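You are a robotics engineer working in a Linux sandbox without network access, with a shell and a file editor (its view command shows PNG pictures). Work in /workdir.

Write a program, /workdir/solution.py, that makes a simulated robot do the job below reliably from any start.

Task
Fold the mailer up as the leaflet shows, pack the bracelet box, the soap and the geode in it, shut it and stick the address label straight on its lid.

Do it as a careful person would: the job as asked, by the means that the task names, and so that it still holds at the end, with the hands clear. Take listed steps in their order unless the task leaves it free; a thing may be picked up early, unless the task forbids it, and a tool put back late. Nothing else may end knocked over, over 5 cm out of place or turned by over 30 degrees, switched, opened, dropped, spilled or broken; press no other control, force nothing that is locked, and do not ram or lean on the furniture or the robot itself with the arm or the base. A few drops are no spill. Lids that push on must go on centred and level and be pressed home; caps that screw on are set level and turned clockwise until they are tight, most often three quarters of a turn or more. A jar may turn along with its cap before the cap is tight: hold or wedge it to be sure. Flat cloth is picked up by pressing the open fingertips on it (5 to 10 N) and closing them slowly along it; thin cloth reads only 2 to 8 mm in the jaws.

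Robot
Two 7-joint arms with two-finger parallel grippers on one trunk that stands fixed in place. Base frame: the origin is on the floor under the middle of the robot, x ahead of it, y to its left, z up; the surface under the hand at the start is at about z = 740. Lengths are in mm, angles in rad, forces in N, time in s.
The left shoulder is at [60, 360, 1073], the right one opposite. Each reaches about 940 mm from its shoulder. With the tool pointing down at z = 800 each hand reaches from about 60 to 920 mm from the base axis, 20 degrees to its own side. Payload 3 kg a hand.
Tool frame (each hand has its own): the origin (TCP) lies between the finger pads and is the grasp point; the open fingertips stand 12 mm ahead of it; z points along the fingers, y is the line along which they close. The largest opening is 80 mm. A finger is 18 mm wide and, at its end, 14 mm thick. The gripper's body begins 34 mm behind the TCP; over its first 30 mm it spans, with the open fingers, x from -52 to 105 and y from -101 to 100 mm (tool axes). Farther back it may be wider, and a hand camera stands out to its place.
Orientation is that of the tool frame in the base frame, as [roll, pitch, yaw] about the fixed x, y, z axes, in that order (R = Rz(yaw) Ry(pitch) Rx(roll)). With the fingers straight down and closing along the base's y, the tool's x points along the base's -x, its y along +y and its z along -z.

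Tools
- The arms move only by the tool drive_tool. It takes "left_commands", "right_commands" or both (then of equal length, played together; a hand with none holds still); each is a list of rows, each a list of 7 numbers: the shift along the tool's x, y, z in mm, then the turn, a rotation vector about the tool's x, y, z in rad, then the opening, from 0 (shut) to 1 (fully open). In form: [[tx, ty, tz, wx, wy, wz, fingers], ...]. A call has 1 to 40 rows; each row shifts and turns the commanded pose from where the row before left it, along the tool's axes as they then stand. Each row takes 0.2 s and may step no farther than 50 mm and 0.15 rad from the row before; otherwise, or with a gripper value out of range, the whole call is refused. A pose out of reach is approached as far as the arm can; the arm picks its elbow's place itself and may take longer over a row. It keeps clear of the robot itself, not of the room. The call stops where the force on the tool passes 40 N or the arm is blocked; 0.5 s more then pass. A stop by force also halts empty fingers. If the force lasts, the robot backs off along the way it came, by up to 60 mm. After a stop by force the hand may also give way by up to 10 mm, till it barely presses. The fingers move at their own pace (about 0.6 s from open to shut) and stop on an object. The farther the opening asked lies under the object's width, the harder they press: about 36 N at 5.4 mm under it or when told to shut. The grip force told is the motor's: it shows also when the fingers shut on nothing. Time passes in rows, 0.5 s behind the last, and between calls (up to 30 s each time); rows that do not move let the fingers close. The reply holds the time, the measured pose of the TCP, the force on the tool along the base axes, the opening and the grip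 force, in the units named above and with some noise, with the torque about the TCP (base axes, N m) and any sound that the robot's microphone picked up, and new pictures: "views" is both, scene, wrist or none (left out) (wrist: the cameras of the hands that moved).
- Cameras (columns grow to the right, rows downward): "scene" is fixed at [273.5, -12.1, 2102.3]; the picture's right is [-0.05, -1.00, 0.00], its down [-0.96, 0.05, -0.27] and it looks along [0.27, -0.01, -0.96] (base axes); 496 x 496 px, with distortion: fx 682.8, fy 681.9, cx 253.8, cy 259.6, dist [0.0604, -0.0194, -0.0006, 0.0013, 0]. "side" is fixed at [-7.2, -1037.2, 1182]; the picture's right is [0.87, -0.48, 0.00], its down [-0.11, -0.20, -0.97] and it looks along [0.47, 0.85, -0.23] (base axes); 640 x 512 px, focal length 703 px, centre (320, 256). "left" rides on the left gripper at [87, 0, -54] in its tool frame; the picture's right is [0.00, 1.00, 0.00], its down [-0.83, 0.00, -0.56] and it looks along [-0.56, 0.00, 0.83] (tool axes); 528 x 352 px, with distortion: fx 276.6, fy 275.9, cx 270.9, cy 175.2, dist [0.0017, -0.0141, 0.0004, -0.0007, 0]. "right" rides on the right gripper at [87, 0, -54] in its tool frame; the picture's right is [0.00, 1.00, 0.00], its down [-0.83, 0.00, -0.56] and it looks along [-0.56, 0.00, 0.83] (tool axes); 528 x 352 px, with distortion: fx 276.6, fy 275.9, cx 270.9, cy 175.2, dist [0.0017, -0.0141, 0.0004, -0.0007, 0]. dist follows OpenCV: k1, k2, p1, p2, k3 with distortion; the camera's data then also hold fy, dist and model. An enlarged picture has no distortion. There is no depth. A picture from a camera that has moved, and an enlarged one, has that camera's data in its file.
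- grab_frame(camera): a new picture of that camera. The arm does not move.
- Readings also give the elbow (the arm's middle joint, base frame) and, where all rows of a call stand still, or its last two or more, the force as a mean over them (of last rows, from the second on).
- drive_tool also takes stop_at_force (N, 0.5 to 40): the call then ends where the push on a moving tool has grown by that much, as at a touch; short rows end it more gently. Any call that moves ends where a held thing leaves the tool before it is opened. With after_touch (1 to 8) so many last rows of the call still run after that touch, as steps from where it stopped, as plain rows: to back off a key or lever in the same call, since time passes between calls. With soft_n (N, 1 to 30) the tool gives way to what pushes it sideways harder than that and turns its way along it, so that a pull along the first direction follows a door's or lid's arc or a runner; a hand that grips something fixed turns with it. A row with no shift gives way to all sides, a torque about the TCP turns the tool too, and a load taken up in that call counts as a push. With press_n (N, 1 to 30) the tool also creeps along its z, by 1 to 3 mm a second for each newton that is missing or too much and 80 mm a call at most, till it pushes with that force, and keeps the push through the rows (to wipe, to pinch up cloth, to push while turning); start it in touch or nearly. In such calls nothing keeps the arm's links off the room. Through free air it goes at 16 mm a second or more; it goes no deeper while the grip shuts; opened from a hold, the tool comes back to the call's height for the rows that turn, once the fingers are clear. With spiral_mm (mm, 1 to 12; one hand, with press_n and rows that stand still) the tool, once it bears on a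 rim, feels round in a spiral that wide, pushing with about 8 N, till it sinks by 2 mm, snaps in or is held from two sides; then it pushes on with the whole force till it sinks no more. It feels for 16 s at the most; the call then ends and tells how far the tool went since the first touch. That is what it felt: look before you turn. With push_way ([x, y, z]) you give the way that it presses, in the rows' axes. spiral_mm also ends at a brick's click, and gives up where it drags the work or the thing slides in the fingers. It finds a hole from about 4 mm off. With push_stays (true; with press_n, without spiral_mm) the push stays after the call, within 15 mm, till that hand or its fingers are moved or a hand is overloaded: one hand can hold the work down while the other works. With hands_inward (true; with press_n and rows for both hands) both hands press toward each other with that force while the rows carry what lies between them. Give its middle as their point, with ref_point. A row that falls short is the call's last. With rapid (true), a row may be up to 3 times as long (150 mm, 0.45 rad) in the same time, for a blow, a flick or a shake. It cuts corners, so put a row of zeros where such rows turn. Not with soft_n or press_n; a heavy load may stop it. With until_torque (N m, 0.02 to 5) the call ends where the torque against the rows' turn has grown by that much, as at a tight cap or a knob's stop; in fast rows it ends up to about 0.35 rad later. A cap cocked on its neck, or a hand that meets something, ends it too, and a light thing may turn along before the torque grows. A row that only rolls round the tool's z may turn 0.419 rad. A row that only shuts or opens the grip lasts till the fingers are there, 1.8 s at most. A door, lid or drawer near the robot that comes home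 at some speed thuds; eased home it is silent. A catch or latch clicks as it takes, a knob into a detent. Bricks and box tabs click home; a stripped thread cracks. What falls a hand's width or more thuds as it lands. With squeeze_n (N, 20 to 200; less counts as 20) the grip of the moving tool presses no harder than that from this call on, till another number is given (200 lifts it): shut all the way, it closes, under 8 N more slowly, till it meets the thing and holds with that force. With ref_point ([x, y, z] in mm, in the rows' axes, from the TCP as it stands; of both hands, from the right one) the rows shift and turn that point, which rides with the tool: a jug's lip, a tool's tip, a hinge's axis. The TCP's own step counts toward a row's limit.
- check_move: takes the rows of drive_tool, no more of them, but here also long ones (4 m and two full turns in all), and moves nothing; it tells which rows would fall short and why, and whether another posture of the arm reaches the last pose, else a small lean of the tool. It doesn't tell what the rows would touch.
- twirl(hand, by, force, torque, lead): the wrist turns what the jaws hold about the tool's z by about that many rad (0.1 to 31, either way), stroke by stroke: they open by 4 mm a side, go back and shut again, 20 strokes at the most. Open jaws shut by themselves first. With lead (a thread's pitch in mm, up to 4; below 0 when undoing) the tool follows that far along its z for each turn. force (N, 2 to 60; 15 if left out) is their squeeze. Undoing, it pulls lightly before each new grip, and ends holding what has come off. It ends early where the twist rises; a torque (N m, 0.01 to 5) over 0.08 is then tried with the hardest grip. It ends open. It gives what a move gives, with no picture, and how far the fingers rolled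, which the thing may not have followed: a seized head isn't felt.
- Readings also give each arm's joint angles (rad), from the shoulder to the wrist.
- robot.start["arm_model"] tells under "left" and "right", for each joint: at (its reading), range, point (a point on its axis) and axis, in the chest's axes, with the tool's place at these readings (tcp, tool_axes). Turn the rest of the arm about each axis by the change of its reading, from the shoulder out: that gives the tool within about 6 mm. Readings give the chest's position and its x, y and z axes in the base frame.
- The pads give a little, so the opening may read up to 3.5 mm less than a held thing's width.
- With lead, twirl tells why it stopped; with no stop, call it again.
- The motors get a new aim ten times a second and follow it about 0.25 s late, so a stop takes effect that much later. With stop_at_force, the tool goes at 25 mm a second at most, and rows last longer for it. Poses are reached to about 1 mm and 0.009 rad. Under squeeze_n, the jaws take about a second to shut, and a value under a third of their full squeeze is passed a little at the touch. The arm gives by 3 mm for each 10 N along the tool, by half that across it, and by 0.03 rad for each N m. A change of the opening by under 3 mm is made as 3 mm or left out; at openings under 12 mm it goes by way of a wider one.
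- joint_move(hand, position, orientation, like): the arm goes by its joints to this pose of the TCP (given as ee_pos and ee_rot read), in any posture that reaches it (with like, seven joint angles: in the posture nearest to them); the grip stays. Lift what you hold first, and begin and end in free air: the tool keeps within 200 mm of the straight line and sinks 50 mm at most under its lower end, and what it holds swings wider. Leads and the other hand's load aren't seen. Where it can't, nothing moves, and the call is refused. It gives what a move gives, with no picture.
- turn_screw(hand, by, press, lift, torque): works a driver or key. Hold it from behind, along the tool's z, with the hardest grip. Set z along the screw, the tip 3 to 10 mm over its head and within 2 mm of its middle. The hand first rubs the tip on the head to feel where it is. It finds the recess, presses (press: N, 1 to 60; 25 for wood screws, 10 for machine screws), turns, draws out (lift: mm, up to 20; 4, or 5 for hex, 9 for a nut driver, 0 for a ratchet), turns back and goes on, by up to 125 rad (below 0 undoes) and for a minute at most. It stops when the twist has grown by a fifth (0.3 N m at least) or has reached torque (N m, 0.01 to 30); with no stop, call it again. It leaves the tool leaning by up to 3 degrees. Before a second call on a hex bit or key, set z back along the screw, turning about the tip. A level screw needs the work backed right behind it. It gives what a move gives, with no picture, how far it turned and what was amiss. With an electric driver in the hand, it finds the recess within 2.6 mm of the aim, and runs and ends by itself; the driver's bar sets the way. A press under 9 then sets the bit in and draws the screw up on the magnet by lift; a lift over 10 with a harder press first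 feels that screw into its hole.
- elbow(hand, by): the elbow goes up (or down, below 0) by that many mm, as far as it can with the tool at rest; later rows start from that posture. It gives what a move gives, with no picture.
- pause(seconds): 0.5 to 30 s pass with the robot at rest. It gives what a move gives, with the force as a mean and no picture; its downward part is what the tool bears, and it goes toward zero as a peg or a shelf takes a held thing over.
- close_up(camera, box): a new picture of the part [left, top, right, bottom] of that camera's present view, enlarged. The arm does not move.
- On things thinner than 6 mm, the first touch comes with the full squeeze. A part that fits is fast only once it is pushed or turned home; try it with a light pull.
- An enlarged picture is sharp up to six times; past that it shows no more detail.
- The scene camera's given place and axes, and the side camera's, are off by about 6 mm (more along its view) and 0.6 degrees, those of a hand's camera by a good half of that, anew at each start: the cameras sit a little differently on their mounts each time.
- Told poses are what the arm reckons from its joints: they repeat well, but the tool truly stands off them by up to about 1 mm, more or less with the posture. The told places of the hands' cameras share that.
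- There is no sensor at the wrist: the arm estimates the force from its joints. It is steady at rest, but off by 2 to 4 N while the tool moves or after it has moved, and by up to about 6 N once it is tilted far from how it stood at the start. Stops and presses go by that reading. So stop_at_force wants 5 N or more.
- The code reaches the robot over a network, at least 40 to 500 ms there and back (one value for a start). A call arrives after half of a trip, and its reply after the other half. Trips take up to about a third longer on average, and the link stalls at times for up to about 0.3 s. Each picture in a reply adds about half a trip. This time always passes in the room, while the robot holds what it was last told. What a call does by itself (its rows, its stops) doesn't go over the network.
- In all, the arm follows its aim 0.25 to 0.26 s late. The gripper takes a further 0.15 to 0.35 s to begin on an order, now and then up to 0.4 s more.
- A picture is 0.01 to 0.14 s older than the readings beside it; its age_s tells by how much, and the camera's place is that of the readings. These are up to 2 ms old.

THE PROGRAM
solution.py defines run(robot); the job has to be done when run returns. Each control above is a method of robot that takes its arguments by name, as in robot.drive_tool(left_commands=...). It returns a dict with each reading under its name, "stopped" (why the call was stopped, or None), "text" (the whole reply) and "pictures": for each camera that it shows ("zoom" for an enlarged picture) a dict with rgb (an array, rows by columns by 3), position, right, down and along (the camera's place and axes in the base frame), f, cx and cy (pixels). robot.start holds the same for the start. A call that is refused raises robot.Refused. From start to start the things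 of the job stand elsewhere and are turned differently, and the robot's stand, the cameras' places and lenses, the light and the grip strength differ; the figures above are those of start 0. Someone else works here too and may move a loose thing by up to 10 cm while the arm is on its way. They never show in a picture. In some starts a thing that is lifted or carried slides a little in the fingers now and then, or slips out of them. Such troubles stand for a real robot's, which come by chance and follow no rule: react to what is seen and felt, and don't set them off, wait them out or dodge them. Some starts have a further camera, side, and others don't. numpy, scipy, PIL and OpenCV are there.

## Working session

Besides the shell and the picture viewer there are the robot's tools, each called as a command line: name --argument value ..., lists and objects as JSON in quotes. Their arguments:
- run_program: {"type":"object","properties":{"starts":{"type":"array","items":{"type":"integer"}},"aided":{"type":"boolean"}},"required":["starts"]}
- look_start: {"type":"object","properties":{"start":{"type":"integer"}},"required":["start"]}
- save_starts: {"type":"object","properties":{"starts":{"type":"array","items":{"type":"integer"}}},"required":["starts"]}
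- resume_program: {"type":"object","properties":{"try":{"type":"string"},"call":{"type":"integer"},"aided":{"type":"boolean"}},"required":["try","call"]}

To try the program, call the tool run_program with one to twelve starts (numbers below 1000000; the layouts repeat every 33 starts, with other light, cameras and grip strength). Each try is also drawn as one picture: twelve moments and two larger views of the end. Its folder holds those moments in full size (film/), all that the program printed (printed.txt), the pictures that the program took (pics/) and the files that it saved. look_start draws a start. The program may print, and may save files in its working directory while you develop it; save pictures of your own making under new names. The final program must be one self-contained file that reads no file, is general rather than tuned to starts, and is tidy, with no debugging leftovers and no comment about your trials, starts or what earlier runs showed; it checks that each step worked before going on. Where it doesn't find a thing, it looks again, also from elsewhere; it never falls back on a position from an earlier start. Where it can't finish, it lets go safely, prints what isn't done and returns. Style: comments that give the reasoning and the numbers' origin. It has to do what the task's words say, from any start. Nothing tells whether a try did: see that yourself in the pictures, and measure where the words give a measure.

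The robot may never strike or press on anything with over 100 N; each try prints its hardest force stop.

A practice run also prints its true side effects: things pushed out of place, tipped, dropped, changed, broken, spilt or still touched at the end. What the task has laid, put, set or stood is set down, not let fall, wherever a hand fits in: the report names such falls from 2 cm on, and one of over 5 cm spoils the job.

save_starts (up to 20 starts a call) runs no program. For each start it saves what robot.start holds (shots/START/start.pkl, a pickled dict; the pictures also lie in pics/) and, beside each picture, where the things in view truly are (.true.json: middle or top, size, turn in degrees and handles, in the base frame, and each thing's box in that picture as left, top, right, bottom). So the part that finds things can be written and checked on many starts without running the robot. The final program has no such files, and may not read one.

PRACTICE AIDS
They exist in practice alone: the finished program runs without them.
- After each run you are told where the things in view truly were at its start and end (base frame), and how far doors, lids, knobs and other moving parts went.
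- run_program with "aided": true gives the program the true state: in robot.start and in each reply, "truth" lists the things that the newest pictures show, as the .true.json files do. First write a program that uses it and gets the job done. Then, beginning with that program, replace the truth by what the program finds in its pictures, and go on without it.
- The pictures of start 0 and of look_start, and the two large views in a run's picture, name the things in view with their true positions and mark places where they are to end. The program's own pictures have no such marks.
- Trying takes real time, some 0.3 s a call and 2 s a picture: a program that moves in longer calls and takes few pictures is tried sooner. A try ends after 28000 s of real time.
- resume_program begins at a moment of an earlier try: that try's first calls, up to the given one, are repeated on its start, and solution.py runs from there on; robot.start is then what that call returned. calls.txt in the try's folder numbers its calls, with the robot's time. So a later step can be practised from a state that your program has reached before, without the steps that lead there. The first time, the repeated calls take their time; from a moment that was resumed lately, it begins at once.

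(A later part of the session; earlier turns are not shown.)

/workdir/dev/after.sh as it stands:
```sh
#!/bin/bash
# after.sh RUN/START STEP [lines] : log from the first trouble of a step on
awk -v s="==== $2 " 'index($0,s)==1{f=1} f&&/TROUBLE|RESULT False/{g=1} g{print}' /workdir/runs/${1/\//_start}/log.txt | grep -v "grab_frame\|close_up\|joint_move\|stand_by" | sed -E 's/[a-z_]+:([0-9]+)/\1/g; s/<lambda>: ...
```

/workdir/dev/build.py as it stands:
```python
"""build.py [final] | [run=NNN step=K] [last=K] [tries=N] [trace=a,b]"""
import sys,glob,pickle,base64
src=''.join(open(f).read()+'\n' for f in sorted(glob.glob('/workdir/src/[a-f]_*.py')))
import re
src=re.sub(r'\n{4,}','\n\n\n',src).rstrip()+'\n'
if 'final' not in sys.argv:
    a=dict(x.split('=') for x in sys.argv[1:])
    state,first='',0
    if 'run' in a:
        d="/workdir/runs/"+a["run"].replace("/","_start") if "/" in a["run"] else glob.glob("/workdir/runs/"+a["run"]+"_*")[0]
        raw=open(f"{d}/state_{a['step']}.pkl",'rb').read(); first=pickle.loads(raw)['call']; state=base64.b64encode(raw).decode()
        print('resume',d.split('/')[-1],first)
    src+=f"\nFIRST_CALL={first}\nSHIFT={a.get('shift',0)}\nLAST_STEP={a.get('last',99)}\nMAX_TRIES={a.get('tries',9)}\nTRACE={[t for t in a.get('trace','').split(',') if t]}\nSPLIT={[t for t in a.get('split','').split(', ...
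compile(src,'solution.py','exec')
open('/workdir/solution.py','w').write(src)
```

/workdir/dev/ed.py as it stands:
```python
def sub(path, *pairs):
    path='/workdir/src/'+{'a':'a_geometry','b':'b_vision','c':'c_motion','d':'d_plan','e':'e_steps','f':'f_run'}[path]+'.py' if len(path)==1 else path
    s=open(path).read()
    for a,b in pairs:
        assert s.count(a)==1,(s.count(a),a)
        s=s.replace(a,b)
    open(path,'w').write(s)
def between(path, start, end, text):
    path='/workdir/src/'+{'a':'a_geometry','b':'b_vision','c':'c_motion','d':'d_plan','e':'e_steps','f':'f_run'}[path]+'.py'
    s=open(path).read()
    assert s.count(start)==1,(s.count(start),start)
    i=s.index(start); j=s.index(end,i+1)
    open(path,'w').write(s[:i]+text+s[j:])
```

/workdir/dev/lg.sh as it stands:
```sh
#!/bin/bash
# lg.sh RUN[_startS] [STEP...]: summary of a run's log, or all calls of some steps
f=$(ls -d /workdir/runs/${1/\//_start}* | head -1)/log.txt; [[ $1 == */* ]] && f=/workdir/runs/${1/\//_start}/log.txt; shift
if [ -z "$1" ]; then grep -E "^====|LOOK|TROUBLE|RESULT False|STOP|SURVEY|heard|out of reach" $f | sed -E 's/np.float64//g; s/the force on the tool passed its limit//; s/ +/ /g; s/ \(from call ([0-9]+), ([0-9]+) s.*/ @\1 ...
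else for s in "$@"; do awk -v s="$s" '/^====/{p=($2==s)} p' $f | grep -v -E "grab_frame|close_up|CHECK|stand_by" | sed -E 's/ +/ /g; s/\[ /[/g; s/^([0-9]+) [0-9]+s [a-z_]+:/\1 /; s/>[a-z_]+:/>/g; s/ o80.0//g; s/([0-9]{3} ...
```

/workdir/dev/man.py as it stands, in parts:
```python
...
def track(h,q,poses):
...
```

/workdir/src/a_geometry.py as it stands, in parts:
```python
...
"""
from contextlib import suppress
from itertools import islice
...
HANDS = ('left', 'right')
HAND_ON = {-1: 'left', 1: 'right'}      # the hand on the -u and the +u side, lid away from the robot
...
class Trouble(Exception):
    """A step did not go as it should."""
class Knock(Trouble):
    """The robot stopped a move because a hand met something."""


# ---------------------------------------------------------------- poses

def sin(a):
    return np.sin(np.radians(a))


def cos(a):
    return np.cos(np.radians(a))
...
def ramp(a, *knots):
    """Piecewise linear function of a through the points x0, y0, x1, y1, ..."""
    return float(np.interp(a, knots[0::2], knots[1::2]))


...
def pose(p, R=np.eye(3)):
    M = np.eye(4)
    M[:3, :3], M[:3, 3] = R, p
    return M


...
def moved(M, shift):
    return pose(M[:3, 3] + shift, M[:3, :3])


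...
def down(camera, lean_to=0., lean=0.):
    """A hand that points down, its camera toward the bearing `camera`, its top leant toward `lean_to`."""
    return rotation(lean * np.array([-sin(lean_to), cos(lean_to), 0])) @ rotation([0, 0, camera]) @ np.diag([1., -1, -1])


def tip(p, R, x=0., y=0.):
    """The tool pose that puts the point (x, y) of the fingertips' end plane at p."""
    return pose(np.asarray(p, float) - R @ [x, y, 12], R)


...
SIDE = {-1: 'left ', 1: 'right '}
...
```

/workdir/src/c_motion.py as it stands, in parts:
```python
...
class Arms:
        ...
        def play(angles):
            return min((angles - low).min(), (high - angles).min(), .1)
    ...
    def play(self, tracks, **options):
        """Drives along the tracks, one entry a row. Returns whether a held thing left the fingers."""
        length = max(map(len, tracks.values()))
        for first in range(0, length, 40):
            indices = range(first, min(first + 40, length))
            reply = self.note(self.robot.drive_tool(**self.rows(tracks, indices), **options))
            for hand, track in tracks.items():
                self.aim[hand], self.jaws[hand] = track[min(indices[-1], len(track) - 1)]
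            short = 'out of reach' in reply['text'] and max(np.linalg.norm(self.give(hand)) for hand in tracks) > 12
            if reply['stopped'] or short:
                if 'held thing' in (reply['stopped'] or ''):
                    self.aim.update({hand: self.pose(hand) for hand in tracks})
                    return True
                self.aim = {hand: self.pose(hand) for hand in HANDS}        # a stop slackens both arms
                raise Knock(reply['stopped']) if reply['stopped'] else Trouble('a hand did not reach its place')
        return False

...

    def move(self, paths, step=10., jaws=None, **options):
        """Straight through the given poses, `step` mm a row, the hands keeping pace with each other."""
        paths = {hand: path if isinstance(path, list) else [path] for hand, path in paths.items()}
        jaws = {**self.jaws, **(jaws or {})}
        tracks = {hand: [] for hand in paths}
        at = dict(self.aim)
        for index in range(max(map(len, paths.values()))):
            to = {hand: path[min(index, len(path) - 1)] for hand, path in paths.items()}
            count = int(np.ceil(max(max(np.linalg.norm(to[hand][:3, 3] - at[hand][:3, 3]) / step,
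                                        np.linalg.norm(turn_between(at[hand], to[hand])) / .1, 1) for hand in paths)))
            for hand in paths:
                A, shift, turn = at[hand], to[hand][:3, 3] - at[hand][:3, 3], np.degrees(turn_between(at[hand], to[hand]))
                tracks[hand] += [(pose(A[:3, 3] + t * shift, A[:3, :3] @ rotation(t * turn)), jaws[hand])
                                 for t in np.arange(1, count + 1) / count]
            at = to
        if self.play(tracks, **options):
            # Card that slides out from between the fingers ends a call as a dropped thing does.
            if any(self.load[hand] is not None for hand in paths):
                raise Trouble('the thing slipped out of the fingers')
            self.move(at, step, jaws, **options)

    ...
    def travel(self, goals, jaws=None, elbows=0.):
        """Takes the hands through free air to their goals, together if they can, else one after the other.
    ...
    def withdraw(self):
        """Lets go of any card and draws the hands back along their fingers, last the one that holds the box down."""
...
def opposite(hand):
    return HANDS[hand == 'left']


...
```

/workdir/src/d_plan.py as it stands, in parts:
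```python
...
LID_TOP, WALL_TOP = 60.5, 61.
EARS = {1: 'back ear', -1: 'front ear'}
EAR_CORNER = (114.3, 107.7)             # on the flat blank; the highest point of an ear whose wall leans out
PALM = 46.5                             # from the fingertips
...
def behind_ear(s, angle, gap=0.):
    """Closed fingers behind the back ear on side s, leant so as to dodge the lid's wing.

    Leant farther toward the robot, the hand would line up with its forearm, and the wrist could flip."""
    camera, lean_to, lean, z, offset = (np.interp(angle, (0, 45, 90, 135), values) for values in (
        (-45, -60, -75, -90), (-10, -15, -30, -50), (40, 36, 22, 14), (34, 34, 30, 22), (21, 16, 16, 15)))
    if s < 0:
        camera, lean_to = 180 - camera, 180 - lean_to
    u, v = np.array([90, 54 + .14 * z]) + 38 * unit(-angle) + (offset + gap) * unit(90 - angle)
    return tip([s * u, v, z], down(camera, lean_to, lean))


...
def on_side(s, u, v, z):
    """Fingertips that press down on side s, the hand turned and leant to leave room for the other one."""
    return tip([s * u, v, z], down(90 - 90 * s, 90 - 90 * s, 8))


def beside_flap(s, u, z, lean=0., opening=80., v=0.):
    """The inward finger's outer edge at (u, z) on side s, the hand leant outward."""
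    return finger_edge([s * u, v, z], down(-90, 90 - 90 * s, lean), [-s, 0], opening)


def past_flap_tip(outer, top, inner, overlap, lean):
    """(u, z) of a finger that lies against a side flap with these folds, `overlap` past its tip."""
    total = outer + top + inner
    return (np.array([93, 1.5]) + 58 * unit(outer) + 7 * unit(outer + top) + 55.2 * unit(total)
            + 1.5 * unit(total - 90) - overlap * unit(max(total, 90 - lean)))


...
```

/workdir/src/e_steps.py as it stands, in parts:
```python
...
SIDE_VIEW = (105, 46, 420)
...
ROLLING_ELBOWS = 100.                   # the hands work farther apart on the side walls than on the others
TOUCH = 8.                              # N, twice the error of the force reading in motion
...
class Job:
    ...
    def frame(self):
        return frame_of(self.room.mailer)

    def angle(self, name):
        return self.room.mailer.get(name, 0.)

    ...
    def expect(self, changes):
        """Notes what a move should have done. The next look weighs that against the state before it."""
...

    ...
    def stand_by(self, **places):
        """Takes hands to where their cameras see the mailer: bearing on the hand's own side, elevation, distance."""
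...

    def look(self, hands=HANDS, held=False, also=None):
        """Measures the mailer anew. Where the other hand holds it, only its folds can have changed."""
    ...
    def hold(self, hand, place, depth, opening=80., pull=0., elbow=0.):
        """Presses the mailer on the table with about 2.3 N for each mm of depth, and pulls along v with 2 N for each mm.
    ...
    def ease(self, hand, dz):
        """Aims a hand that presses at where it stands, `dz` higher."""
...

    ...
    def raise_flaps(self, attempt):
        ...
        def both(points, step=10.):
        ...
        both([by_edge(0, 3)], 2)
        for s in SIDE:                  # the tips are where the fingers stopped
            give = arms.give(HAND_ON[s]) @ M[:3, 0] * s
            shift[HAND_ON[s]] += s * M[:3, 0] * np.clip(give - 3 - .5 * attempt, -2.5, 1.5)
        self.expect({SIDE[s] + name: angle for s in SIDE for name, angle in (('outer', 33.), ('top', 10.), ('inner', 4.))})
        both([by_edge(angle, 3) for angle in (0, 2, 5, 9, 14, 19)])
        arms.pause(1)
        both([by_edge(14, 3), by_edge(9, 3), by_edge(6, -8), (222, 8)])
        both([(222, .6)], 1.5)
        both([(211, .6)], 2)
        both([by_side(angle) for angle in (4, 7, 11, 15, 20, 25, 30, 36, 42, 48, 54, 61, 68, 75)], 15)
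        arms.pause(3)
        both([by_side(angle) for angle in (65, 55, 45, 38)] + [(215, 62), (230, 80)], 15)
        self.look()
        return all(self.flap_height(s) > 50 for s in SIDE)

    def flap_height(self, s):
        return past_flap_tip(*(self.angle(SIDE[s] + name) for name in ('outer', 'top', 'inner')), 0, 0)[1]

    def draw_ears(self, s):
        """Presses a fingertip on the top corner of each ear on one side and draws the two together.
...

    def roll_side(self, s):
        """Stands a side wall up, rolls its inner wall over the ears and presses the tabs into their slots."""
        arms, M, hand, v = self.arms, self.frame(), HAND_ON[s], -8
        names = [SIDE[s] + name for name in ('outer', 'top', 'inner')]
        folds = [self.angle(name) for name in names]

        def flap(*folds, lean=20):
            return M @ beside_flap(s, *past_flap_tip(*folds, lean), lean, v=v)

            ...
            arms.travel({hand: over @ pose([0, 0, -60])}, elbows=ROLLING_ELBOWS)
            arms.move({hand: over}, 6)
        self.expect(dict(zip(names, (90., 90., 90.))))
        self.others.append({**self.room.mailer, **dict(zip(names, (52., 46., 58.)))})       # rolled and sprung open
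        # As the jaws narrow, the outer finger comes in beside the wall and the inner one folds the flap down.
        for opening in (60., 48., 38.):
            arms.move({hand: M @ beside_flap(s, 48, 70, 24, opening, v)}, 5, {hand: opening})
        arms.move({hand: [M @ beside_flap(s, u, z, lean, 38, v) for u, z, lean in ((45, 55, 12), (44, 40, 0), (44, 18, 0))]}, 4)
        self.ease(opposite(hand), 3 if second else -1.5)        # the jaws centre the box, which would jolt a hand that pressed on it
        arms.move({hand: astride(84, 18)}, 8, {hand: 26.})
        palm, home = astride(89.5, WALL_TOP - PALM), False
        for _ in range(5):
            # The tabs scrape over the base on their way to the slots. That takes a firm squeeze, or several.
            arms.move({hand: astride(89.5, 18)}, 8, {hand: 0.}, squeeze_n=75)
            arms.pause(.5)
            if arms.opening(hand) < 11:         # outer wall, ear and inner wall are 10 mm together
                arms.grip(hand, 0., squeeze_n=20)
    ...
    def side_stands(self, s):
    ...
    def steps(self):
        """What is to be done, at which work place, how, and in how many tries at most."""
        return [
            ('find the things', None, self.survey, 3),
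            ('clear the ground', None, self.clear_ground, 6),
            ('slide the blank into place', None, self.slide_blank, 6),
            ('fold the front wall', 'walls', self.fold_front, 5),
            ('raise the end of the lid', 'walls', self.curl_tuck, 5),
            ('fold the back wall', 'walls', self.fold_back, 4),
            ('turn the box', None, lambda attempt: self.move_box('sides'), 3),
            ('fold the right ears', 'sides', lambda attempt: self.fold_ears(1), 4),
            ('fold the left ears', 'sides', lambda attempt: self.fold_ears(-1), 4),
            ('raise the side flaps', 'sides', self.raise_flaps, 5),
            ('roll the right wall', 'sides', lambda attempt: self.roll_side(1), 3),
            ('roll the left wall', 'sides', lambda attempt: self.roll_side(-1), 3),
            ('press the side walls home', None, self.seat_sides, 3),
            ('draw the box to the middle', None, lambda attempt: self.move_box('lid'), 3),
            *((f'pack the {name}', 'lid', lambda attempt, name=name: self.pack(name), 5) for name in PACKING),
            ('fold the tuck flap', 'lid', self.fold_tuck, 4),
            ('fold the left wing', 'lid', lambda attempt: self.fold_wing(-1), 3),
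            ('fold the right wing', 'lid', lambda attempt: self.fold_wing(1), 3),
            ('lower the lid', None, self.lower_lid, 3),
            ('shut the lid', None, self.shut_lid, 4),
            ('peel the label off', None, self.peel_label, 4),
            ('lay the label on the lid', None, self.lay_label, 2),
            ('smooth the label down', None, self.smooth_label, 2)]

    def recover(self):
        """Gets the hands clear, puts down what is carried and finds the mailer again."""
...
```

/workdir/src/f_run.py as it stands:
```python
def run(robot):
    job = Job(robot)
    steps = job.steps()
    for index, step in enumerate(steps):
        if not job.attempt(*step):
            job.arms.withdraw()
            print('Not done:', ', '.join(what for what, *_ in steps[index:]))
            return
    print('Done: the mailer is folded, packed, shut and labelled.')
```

```bash
cd /workdir; python3 - <<'EOF'
exec(open('/workdir/dev/ed.py').read())
sub('d',("(-45, -60, -75, -90), (-10, -15, -30, -50), (40, 36, 22, 14)","(-55, -65, -75, -90), (-18, -15, -30, -50), (44, 37, 22, 14)"))
sub('a',("from contextlib import suppress","import re\nfrom contextlib import suppress"),
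('''    """The robot stopped a move because a hand met something."""
''','''    """The robot stopped a move because a hand met something."""


class Jolt(Knock):
    """The hand that stood still was stopped: card that jerks under a pressing fingertip passes for a blow."""

    def __init__(self, row):
        super().__init__('the holding hand was jolted')
        self.row = row
'''))
sub('c',
("""                raise Knock(reply['stopped']) if reply['stopped'] else Trouble('a hand did not reach its place')
""","""                blow = re.search(r'row (\\d+) \\((\\w+) hand\\): the force', reply['stopped'] or '')
                if blow and blow[2] not in tracks:
                    raise Jolt(first + int(blow[1]) - 1)
                raise Knock(reply['stopped']) if reply['stopped'] else Trouble('a hand did not reach its place')
"""),
('''    def move(self, paths, step=10., jaws=None, **options):
        """Straight through the given poses, `step` mm a row, the hands keeping pace with each other."""''',
'''    def move(self, paths, step=10., jaws=None, jolts=2, **options):
        """Straight through the given poses, `step` mm a row, the hands keeping pace with each other.

        If the other hand holds the box and is jolted, it presses again and the move goes on."""'''),
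("""        if self.play(tracks, **options):
            # Card""","""        holding = {hand: self.aim[hand] for hand in HANDS if hand not in paths}
        try:
            let_slip = self.play(tracks, **options)
        except Jolt as jolt:
            if not jolts:
                raise
            self.move(holding, 1.2, jolts=0)
            rest = {hand: [P for P, _ in track[max(jolt.row - 1, 0):]] for hand, track in tracks.items()}
            return self.move(rest, step, jaws, jolts - 1, **options)
        if let_slip:
            # Card"""),
("            self.move(at, step, jaws, **options)","            self.move(at, step, jaws, jolts, **options)"))
sub('e',("""        both([(222, .6)], 1.5)
        both([(211, .6)], 2)""","""        both([(222, 1)], 1.5)
        both([(211, 1)], 2)"""))
between('e','    def roll_side(self, s):','        self.ease(opposite(hand), 3 if second','''    def roll_over(self, s, v):
        """Stands a side wall up and folds its inner wall down over the ears, ending with the jaws astride both."""
        arms, M, hand = self.arms, self.frame(), HAND_ON[s]
        folds = [self.angle(SIDE[s] + name) for name in FLAP]

        def flap(*folds, lean=20):
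            return M @ beside_flap(s, *past_flap_tip(*folds, lean), lean, v=v)
        if sum(folds[1:]) < 70:
            # Under a low flap the hand leans less, or its outer finger would meet the table.
            entry = flap(folds[0] - 6, *folds[1:], 18, lean=ramp(self.flap_height(s), 35, 0, 65, 15))
            arms.travel({hand: moved(entry, s * 30 * M[:3, 0])}, elbows=ROLLING_ELBOWS)
            arms.move({hand: entry})
            arms.move({hand: [flap(*point) for point in (
                (35, 10, 4, 18), (45, 13, 5, 18), (53, 16, 6, 18), (60, 18, 6, 18), (68, 20, 7, 17), (75, 22, 7, 17), (83, 24, 8, 16),
                (90, 26, 8, 16), (91, 33, 10, 15), (91, 42, 13, 15), (91, 47, 15, 14), (91, 53, 20, 14)) if point[0] > folds[0]]}, 12)
        else:                           # it was rolled before and has sprung open
            over = M @ beside_flap(s, 48, 70, 24, v=v)
            arms.travel({hand: over @ pose([0, 0, -60])}, elbows=ROLLING_ELBOWS)
            arms.move({hand: over}, 6)
        self.expect_wall(s)
        # As the jaws narrow, the outer finger comes in beside the wall and the inner one folds the flap down.
        for opening in (60., 48., 38.):
            arms.move({hand: M @ beside_flap(s, 48, 70, 24, opening, v)}, 5, {hand: opening})
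        if arms.opening(hand) > 45:
            raise Trouble(f'the {SIDE[s]}flap is wedged between the fingers')
        arms.move({hand: [M @ beside_flap(s, u, z, lean, 38, v) for u, z, lean in ((45, 55, 12), (44, 40, 0), (44, 18, 0))]}, 4)

    def expect_wall(self, s):
        names = [SIDE[s] + name for name in FLAP]
        self.expect(dict.fromkeys(names, 90.))
        self.others.append({**self.room.mailer, **dict(zip(names, (52., 46., 58.)))})       # rolled and sprung open

    def roll_side(self, s, attempt):
        """One hand holds the box; the other rolls a side wall and presses its tabs into their slots."""
        arms, M, hand, v = self.arms, self.frame(), HAND_ON[s], -8

        def astride(u, z):
            return M @ tip([s * u, v, z], down(-90))
        self.stand_by(**{hand: SIDE_VIEW})
        second = self.side_stands(-s)
        if second:
            self.hold(opposite(hand), M @ on_side(-s, 89, -28, WALL_TOP), 10, 0., elbow=ROLLING_ELBOWS)
        else:
            self.draw_ears(-s)          # the wall's top only passes the ears of square walls
        if attempt:                     # a wall that is not home may have sprung open meanwhile
            self.expect_wall(s) if self.side_stands(s) else None
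            self.look([hand], held=True)
        if self.side_stands(s):
            arms.travel({hand: astride(80, 95)}, {hand: 50.}, ROLLING_ELBOWS)
            self.expect_wall(s)
            arms.move({hand: astride(80, 18)}, 4, stop_at_force=TOUCH)
        else:
            self.roll_over(s, v)
''')
sub('e',("lambda attempt: self.roll_side(1), 3)","lambda attempt: self.roll_side(1, attempt), 4)"),("lambda attempt: self.roll_side(-1), 3)","lambda attempt: self.roll_side(-1, attempt), 4)"),
("""        if attempt:                     # a wall that is not home may have sprung open meanwhile
            self.expect_wall(s) if self.side_stands(s) else None
            self.look([hand], held=True)
        if self.side_stands(s):
            arms.travel""","""        if self.side_stands(s):         # from an earlier try; not being home, it may have sprung open meanwhile
            self.expect_wall(s)
            self.look([hand], held=True)
        if self.side_stands(s):
            arms.travel"""),
("lambda attempt: self.roll_side(1, attempt), 4)","lambda attempt: self.roll_side(1), 4)"),("lambda attempt: self.roll_side(-1, attempt), 4)","lambda attempt: self.roll_side(-1), 4)"),
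("def roll_side(self, s, attempt):","def roll_side(self, s):"),
("for name in ('outer', 'top', 'inner')), 0, 0)[1]","for name in FLAP), 0, 0)[1]"))
sub('d',("EAR_CORNER = ","FLAP = ('outer', 'top', 'inner')        # the parts of a side wall\nEAR_CORNER = "))
EOF
python3 dev/build.py run=095/4 step=10 last=12
```

```text
resume 095_start4 355
```

resume_program --try "095_start4" --call 355 --aided true

```text
start 4: the program ran to its end; ended at 914 s after 118 calls; force stops 1, the hardest at 40 N; side effects: none; picture: runs/096_start4/film.png
truly, at the start (base frame, mm): mailer middle [425.0, 66.0, 742.0], turned -63.0 degrees; bracelet box middle [429.0, 374.0, 749.0], turned -98.0 degrees; mailer inside top [429.0, 68.0, 743.0], turned -63.0 degrees; soap middle [588.0, 177.0, 752.0], turned -74.0 degrees; geode middle [702.0, 224.0, 749.0], turned 25.0 degrees; address label middle [394.0, -357.0, 815.0], turned -80.0 degrees; mailer right inner wall middle [511.0, -99.0, 742.0], turned to -0.0 degrees (shut 90.0, open 0.0); mailer right wall top middle [497.0, -71.0, 742.0], turned to -0.0 degrees (shut 90.0, open 0.0); mailer right outer wall middle [482.0, -43.0, 742.0], turned to -0.0 degrees (shut 90.0, open 0.0); mailer right back ear middle [550.0, 3.0, 741.0], turned to 0.0 degrees (shut 90.0, open 0.0); leaflet middle [810.0, -45.0, 873.0], turned -85.0 degrees; mailer right front ear middle [405.0, -72.0, 742.0], turned to -0.0 degrees (shut 90.0, open 0.0); mailer right lid wing middle [619.0, 51.0, 741.0], turned to 0.0 degrees (shut 90.0, open 0.0); label feeder middle [453.0, -347.0, 777.0], turned -80.0 degrees; mailer back wall middle [499.0, 104.0, 741.0], turned to -0.0 degrees (shut 90.0, open 0.0); mailer left lid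 wing middle [524.0, 234.0, 741.0], turned to 0.0 degrees (shut 90.0, open 0.0)
truly, at the end (base frame, mm): mailer middle [477.0, 190.0, 741.0], turned -92.0 degrees; bracelet box middle [591.0, 440.0, 749.0], turned -90.0 degrees; mailer inside top [481.0, 189.0, 743.0], turned -92.0 degrees; soap middle [380.0, 472.0, 749.0], turned -180.0 degrees; geode middle [655.0, 550.0, 749.0], turned -9.0 degrees; address label middle [394.0, -357.0, 815.0], turned -80.0 degrees; mailer right lid wing middle [549.0, 84.0, 849.0], turned to 0.1 degrees (shut 90.0, open 0.0); mailer left lid wing middle [555.0, 291.0, 848.0], turned to -1.5 degrees (shut 90.0, open 0.0); mailer tuck flap middle [574.0, 187.0, 922.0], turned to 16.8 degrees (shut 90.0, open 0.0); mailer left wall top middle [480.0, 280.0, 799.0], turned to 92.8 degrees (shut 90.0, open 0.0); mailer right wall top middle [475.0, 99.0, 800.0], turned to 87.7 degrees (shut 90.0, open 0.0); mailer lid middle [552.0, 188.0, 848.0], turned to -21.8 degrees (shut 90.0, open 0.0); mailer left outer wall middle [480.0, 283.0, 771.0], turned to 89.5 degrees (shut 90.0, open 0.0); mailer left front ear middle [449.0, 280.0, 769.0], turned to 89.5 degrees (shut 90.0, open 0.0); mailer right outer wall middle [475.0, 96.0, 771.0], turned to 89.5 degrees (shut 90.0, open 0.0); mailer left inner wall middle [479.0, 276.0, 771.0], turned to 86.5 degrees (shut 90.0, open 0.0)
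truly, parts that move: mailer right inner wall turns from 90 (shut) to 0 (open) degrees: -0 at the start, -0 to 111.2 on the way, 91.6 at the end; mailer right wall top turns from 90 (shut) to 0 (open) degrees: -0 at the start, -0.3 to 99.1 on the way, 87.7 at the end; mailer right outer wall turns from 90 (shut) to 0 (open) degrees: -0 at the start, -1.1 to 90.5 on the way, 89.5 at the end; mailer right back ear turns from 90 (shut) to 0 (open) degrees: 0 at the start, 0 to 141 on the way, 89.5 at the end; mailer right front ear turns from 90 (shut) to 0 (open) degrees: -0 at the start, -6.7 to 140.8 on the way, 89.5 at the end; mailer right lid wing turns from 90 (shut) to 0 (open) degrees: 0 at the start, 0 to 0.1 on the way, 0.1 at the end; mailer back wall turns from 90 (shut) to 0 (open) degrees: -0 at the start, -0 to 133.4 on the way, 89.3 at the end; mailer left lid wing turns from 90 (shut) to 0 (open) degrees: 0 at the start, -5.7 to 0.1 on the way, -1.5 at the end
473 calls, 913 s, real 190 s
```

```bash
cd /workdir; W=150 dev/lg.sh 096/4 10 | grep -v joint_move | sed -n '14,40p' | cut -c1-170; grep -n "LOOK\|STOP\|====" runs/095_start15/log.txt | awk '/==== 10/{f=1} f' | head -4 | cut -c1-120; awk '/==== 10 /{f=1} f&&/withdraw/' runs/095_start15/log.txt | head -4 | cut -c1-60
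```

```text
381 1860>1830 move 2 |r [466 105 807.3] F[0 0 2] o38.5
382 1860>1833 move 12 |r [466 111 769.2] F[1 2 1] o38.3 e26
383 1861>1598 move 3 |l [475 281 808.6] F[-1 0 8] o43.1
384 1862 move 1 |r [467 104 769 ] F[1 2 0] o26.8
385 1866 move 1 |r [466 97.9 771.6] F[0 0 2] o9.0 STOP stopped in row 1 (left hand): the force on the tool passed its limit at 40 N (the readings
386 1866 move 5 |l [476 280 809.2] F[3 -3 9] o42.9
387 1866 move 1 |r [466 98.3 771.5] F[2 -4 6] o9.2
388 1867 pause pause |l [476 280 809.3] F[2 -3 11] o42.9 e101 |r [465 98.3 771.5] F[3 -4 6] o9.2 e26
389 1869 grip 1 |r [465 98.3 771.5] F[2 -3 6] o9.2
390 1870 land 1 |r [465 98.4 771.5] F[1 -4 4] o9.2
391 1870 land 10 |r [465 98.5 769 ] F[2 -7 27] o9.5 e26 heard: click, click
392 1871 grip 1 |r [466 99. 768.8] F[1 0 2] o13.4
393 1872 move 2 |r [466 100 767 ] F[1 -3 25] o13.4
394 1874 move 4 |r [464 99.6 769.4] F[0 1 -2] o13.4
395 1878 grip 1 |r [464 99.2 769.3] F[0 0 -2] o79.4
396 1879 move 8 |r [464 98.5 846.2] F[2 1 0] o79.4 e24
397 1880>1601>1598 move 2 |l [475 281 810.3] F[-2 1 5] o44.2
398 1880>1602 move 3 |l [475 280 835.3] F[0 0 -3] o45.1
 LOOK x=477 y=190 yaw=-92 F=88 B=86 L=-21 T=17 lbe=86 lfe=87 lo=29 lt=9 rbe=83 rfe=84(-5.4) ro=89 rt=90(+3.2) ri=90(-2.6) [2.4s 0.99]
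 RESULT True
343:==== 10 roll the right wall (from call 356, 723 s, real 755 s)
367:383 775s roll_side:1824 move 1 |r [513.6  -9.2 771.1] F[ 1  0 -1] o9.2 STOP stopped in row 1 (left hand): the force 
387:   LOOK x=522(+1.1) y=82 yaw=-91 F=88 B=81 L=-23 T=16 lbe=87 lfe=85 lo=24 lt=10 li=-2(-3.4) rbe=81(-8.2) rfe=84(-5.3
447:   LOOK x=527 y=84 yaw=-93 F=89 B=87 L=-23 T=16 lbe=90 lfe=85 lo=23 lt=11 li=-1 rbe=83(-6.0) rfe=84(-5.3) ro=89 rt=9
384 776s recover:2082 withdraw pause |l [523.7 175.6 809.7] 
385 778s recover:2082 withdraw 1 |r [512.9  -8.5 771.2] F[ 1
386 780s recover:2082 withdraw 11 |r [513.   -8.7 826.1] F[ 
387 784s recover:2082 withdraw 11 |l [522.2 182.3 862.5] F[ 
```

```bash
cd /workdir; cat > dev/x5.py <<'EOF'
def experiment(job):
    job.expect({'front':86.,'back':86.}); job.expect_wall(1); job.look()
    print(job.roll_side(1))
EOF
python3 dev/build.py run=095/15 step=10 exp=x5
```

```text
resume 095_start15 356
```

resume_program --try "095_start15" --call 387 --aided true

```text
start 15: the program ran to its end; ended at 868 s after 56 calls; force stops 1, the hardest at 40 N; side effects: none; picture: runs/097_start15/film.png
truly, at the start (base frame, mm): mailer middle [482.0, 2.0, 741.0], turned -95.0 degrees; bracelet box middle [462.0, 344.0, 749.0], turned -49.0 degrees; mailer inside top [486.0, 2.0, 743.0], turned -95.0 degrees; soap middle [594.0, 325.0, 749.0], turned -165.0 degrees; geode middle [785.0, 190.0, 749.0], turned -77.0 degrees; address label middle [591.0, -388.0, 815.0], turned -59.0 degrees; mailer right wall top middle [468.0, -152.0, 741.0], turned to 0.0 degrees (shut 90.0, open 0.0); mailer right outer wall middle [471.0, -120.0, 741.0], turned to -0.0 degrees (shut 90.0, open 0.0); mailer right inner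 wall middle [466.0, -184.0, 741.0], turned to 0.0 degrees (shut 90.0, open 0.0); mailer right back ear middle [553.0, -119.0, 741.0], turned to 0.0 degrees (shut 90.0, open 0.0); mailer right front ear middle [391.0, -104.0, 741.0], turned to -0.0 degrees (shut 90.0, open 0.0); mailer right lid wing middle [637.0, -116.0, 741.0], turned to 0.0 degrees (shut 90.0, open 0.0); mailer left inner wall middle [499.0, 188.0, 741.0], turned to 0.0 degrees (shut 90.0, open 0.0); mailer back wall middle [565.0, -5.0, 741.0], turned to -0.0 degrees (shut 90.0, open 0.0); mailer front wall middle [400.0, 9.0, 741.0], turned to 0.0 degrees (shut 90.0, open 0.0); mailer left wall top middle [496.0, 156.0, 741.0], turned to 0.0 degrees (shut 90.0, open 0.0)
truly, at the end (base frame, mm): mailer middle [524.0, 84.0, 741.0], turned -93.0 degrees; bracelet box middle [616.0, 461.0, 749.0], turned -90.0 degrees; mailer inside top [528.0, 84.0, 743.0], turned -93.0 degrees; soap middle [645.0, 347.0, 749.0], turned 180.0 degrees; geode middle [772.0, 275.0, 749.0], turned 179.0 degrees; address label middle [591.0, -388.0, 815.0], turned -59.0 degrees; mailer right lid wing middle [600.0, -23.0, 847.0], turned to -1.1 degrees (shut 90.0, open 0.0); mailer tuck flap middle [633.0, 79.0, 918.0], turned to 16.3 degrees (shut 90.0, open 0.0); mailer left lid wing middle [610.0, 183.0, 846.0], turned to -1.5 degrees (shut 90.0, open 0.0); mailer right wall top middle [520.0, -6.0, 800.0], turned to 88.8 degrees (shut 90.0, open 0.0); mailer left inner wall middle [532.0, 260.0, 784.0], turned to 1.2 degrees (shut 90.0, open 0.0); mailer lid middle [604.0, 80.0, 846.0], turned to -24.4 degrees (shut 90.0, open 0.0); mailer right outer wall middle [520.0, -10.0, 771.0], turned to 89.5 degrees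 (shut 90.0, open 0.0); mailer right inner wall middle [520.0, -3.0, 771.0], turned to 90.5 degrees (shut 90.0, open 0.0); mailer left wall top middle [531.0, 233.0, 768.0], turned to 5.2 degrees (shut 90.0, open 0.0); mailer right back ear middle [551.0, -8.0, 770.0], turned to 89.4 degrees (shut 90.0, open 0.0)
truly, parts that move: mailer right wall top turns from 90 (shut) to 0 (open) degrees: 0 at the start, -0.4 to 98.9 on the way, 88.8 at the end; mailer right outer wall turns from 90 (shut) to 0 (open) degrees: -0 at the start, -0 to 90.4 on the way, 89.5 at the end; mailer right inner wall turns from 90 (shut) to 0 (open) degrees: 0 at the start, 0 to 109.8 on the way, 90.5 at the end; mailer right back ear turns from 90 (shut) to 0 (open) degrees: 0 at the start, 0 to 139.8 on the way, 89.4 at the end; mailer right front ear turns from 90 (shut) to 0 (open) degrees: -0 at the start, -8.1 to 142 on the way, 89.5 at the end; mailer right lid wing turns from 90 (shut) to 0 (open) degrees: 0 at the start, -1.2 to 0.1 on the way, -1.1 at the end; mailer left inner wall turns from 90 (shut) to 0 (open) degrees: 0 at the start, 0 to 9.8 on the way, 1.2 at the end; mailer back wall turns from 90 (shut) to 0 (open) degrees: -0 at the start, -0 to 132.6 on the way, 89.7 at the end
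True
```

```bash
cd /workdir; python3 - <<'EOF'
exec(open('/workdir/dev/ed.py').read())
sub('f',("""            job.arms.withdraw()
""","""            with suppress(Trouble, robot.Refused):
                job.recover()
"""))
EOF
python3 dev/build.py
```

```text
(no output)
```

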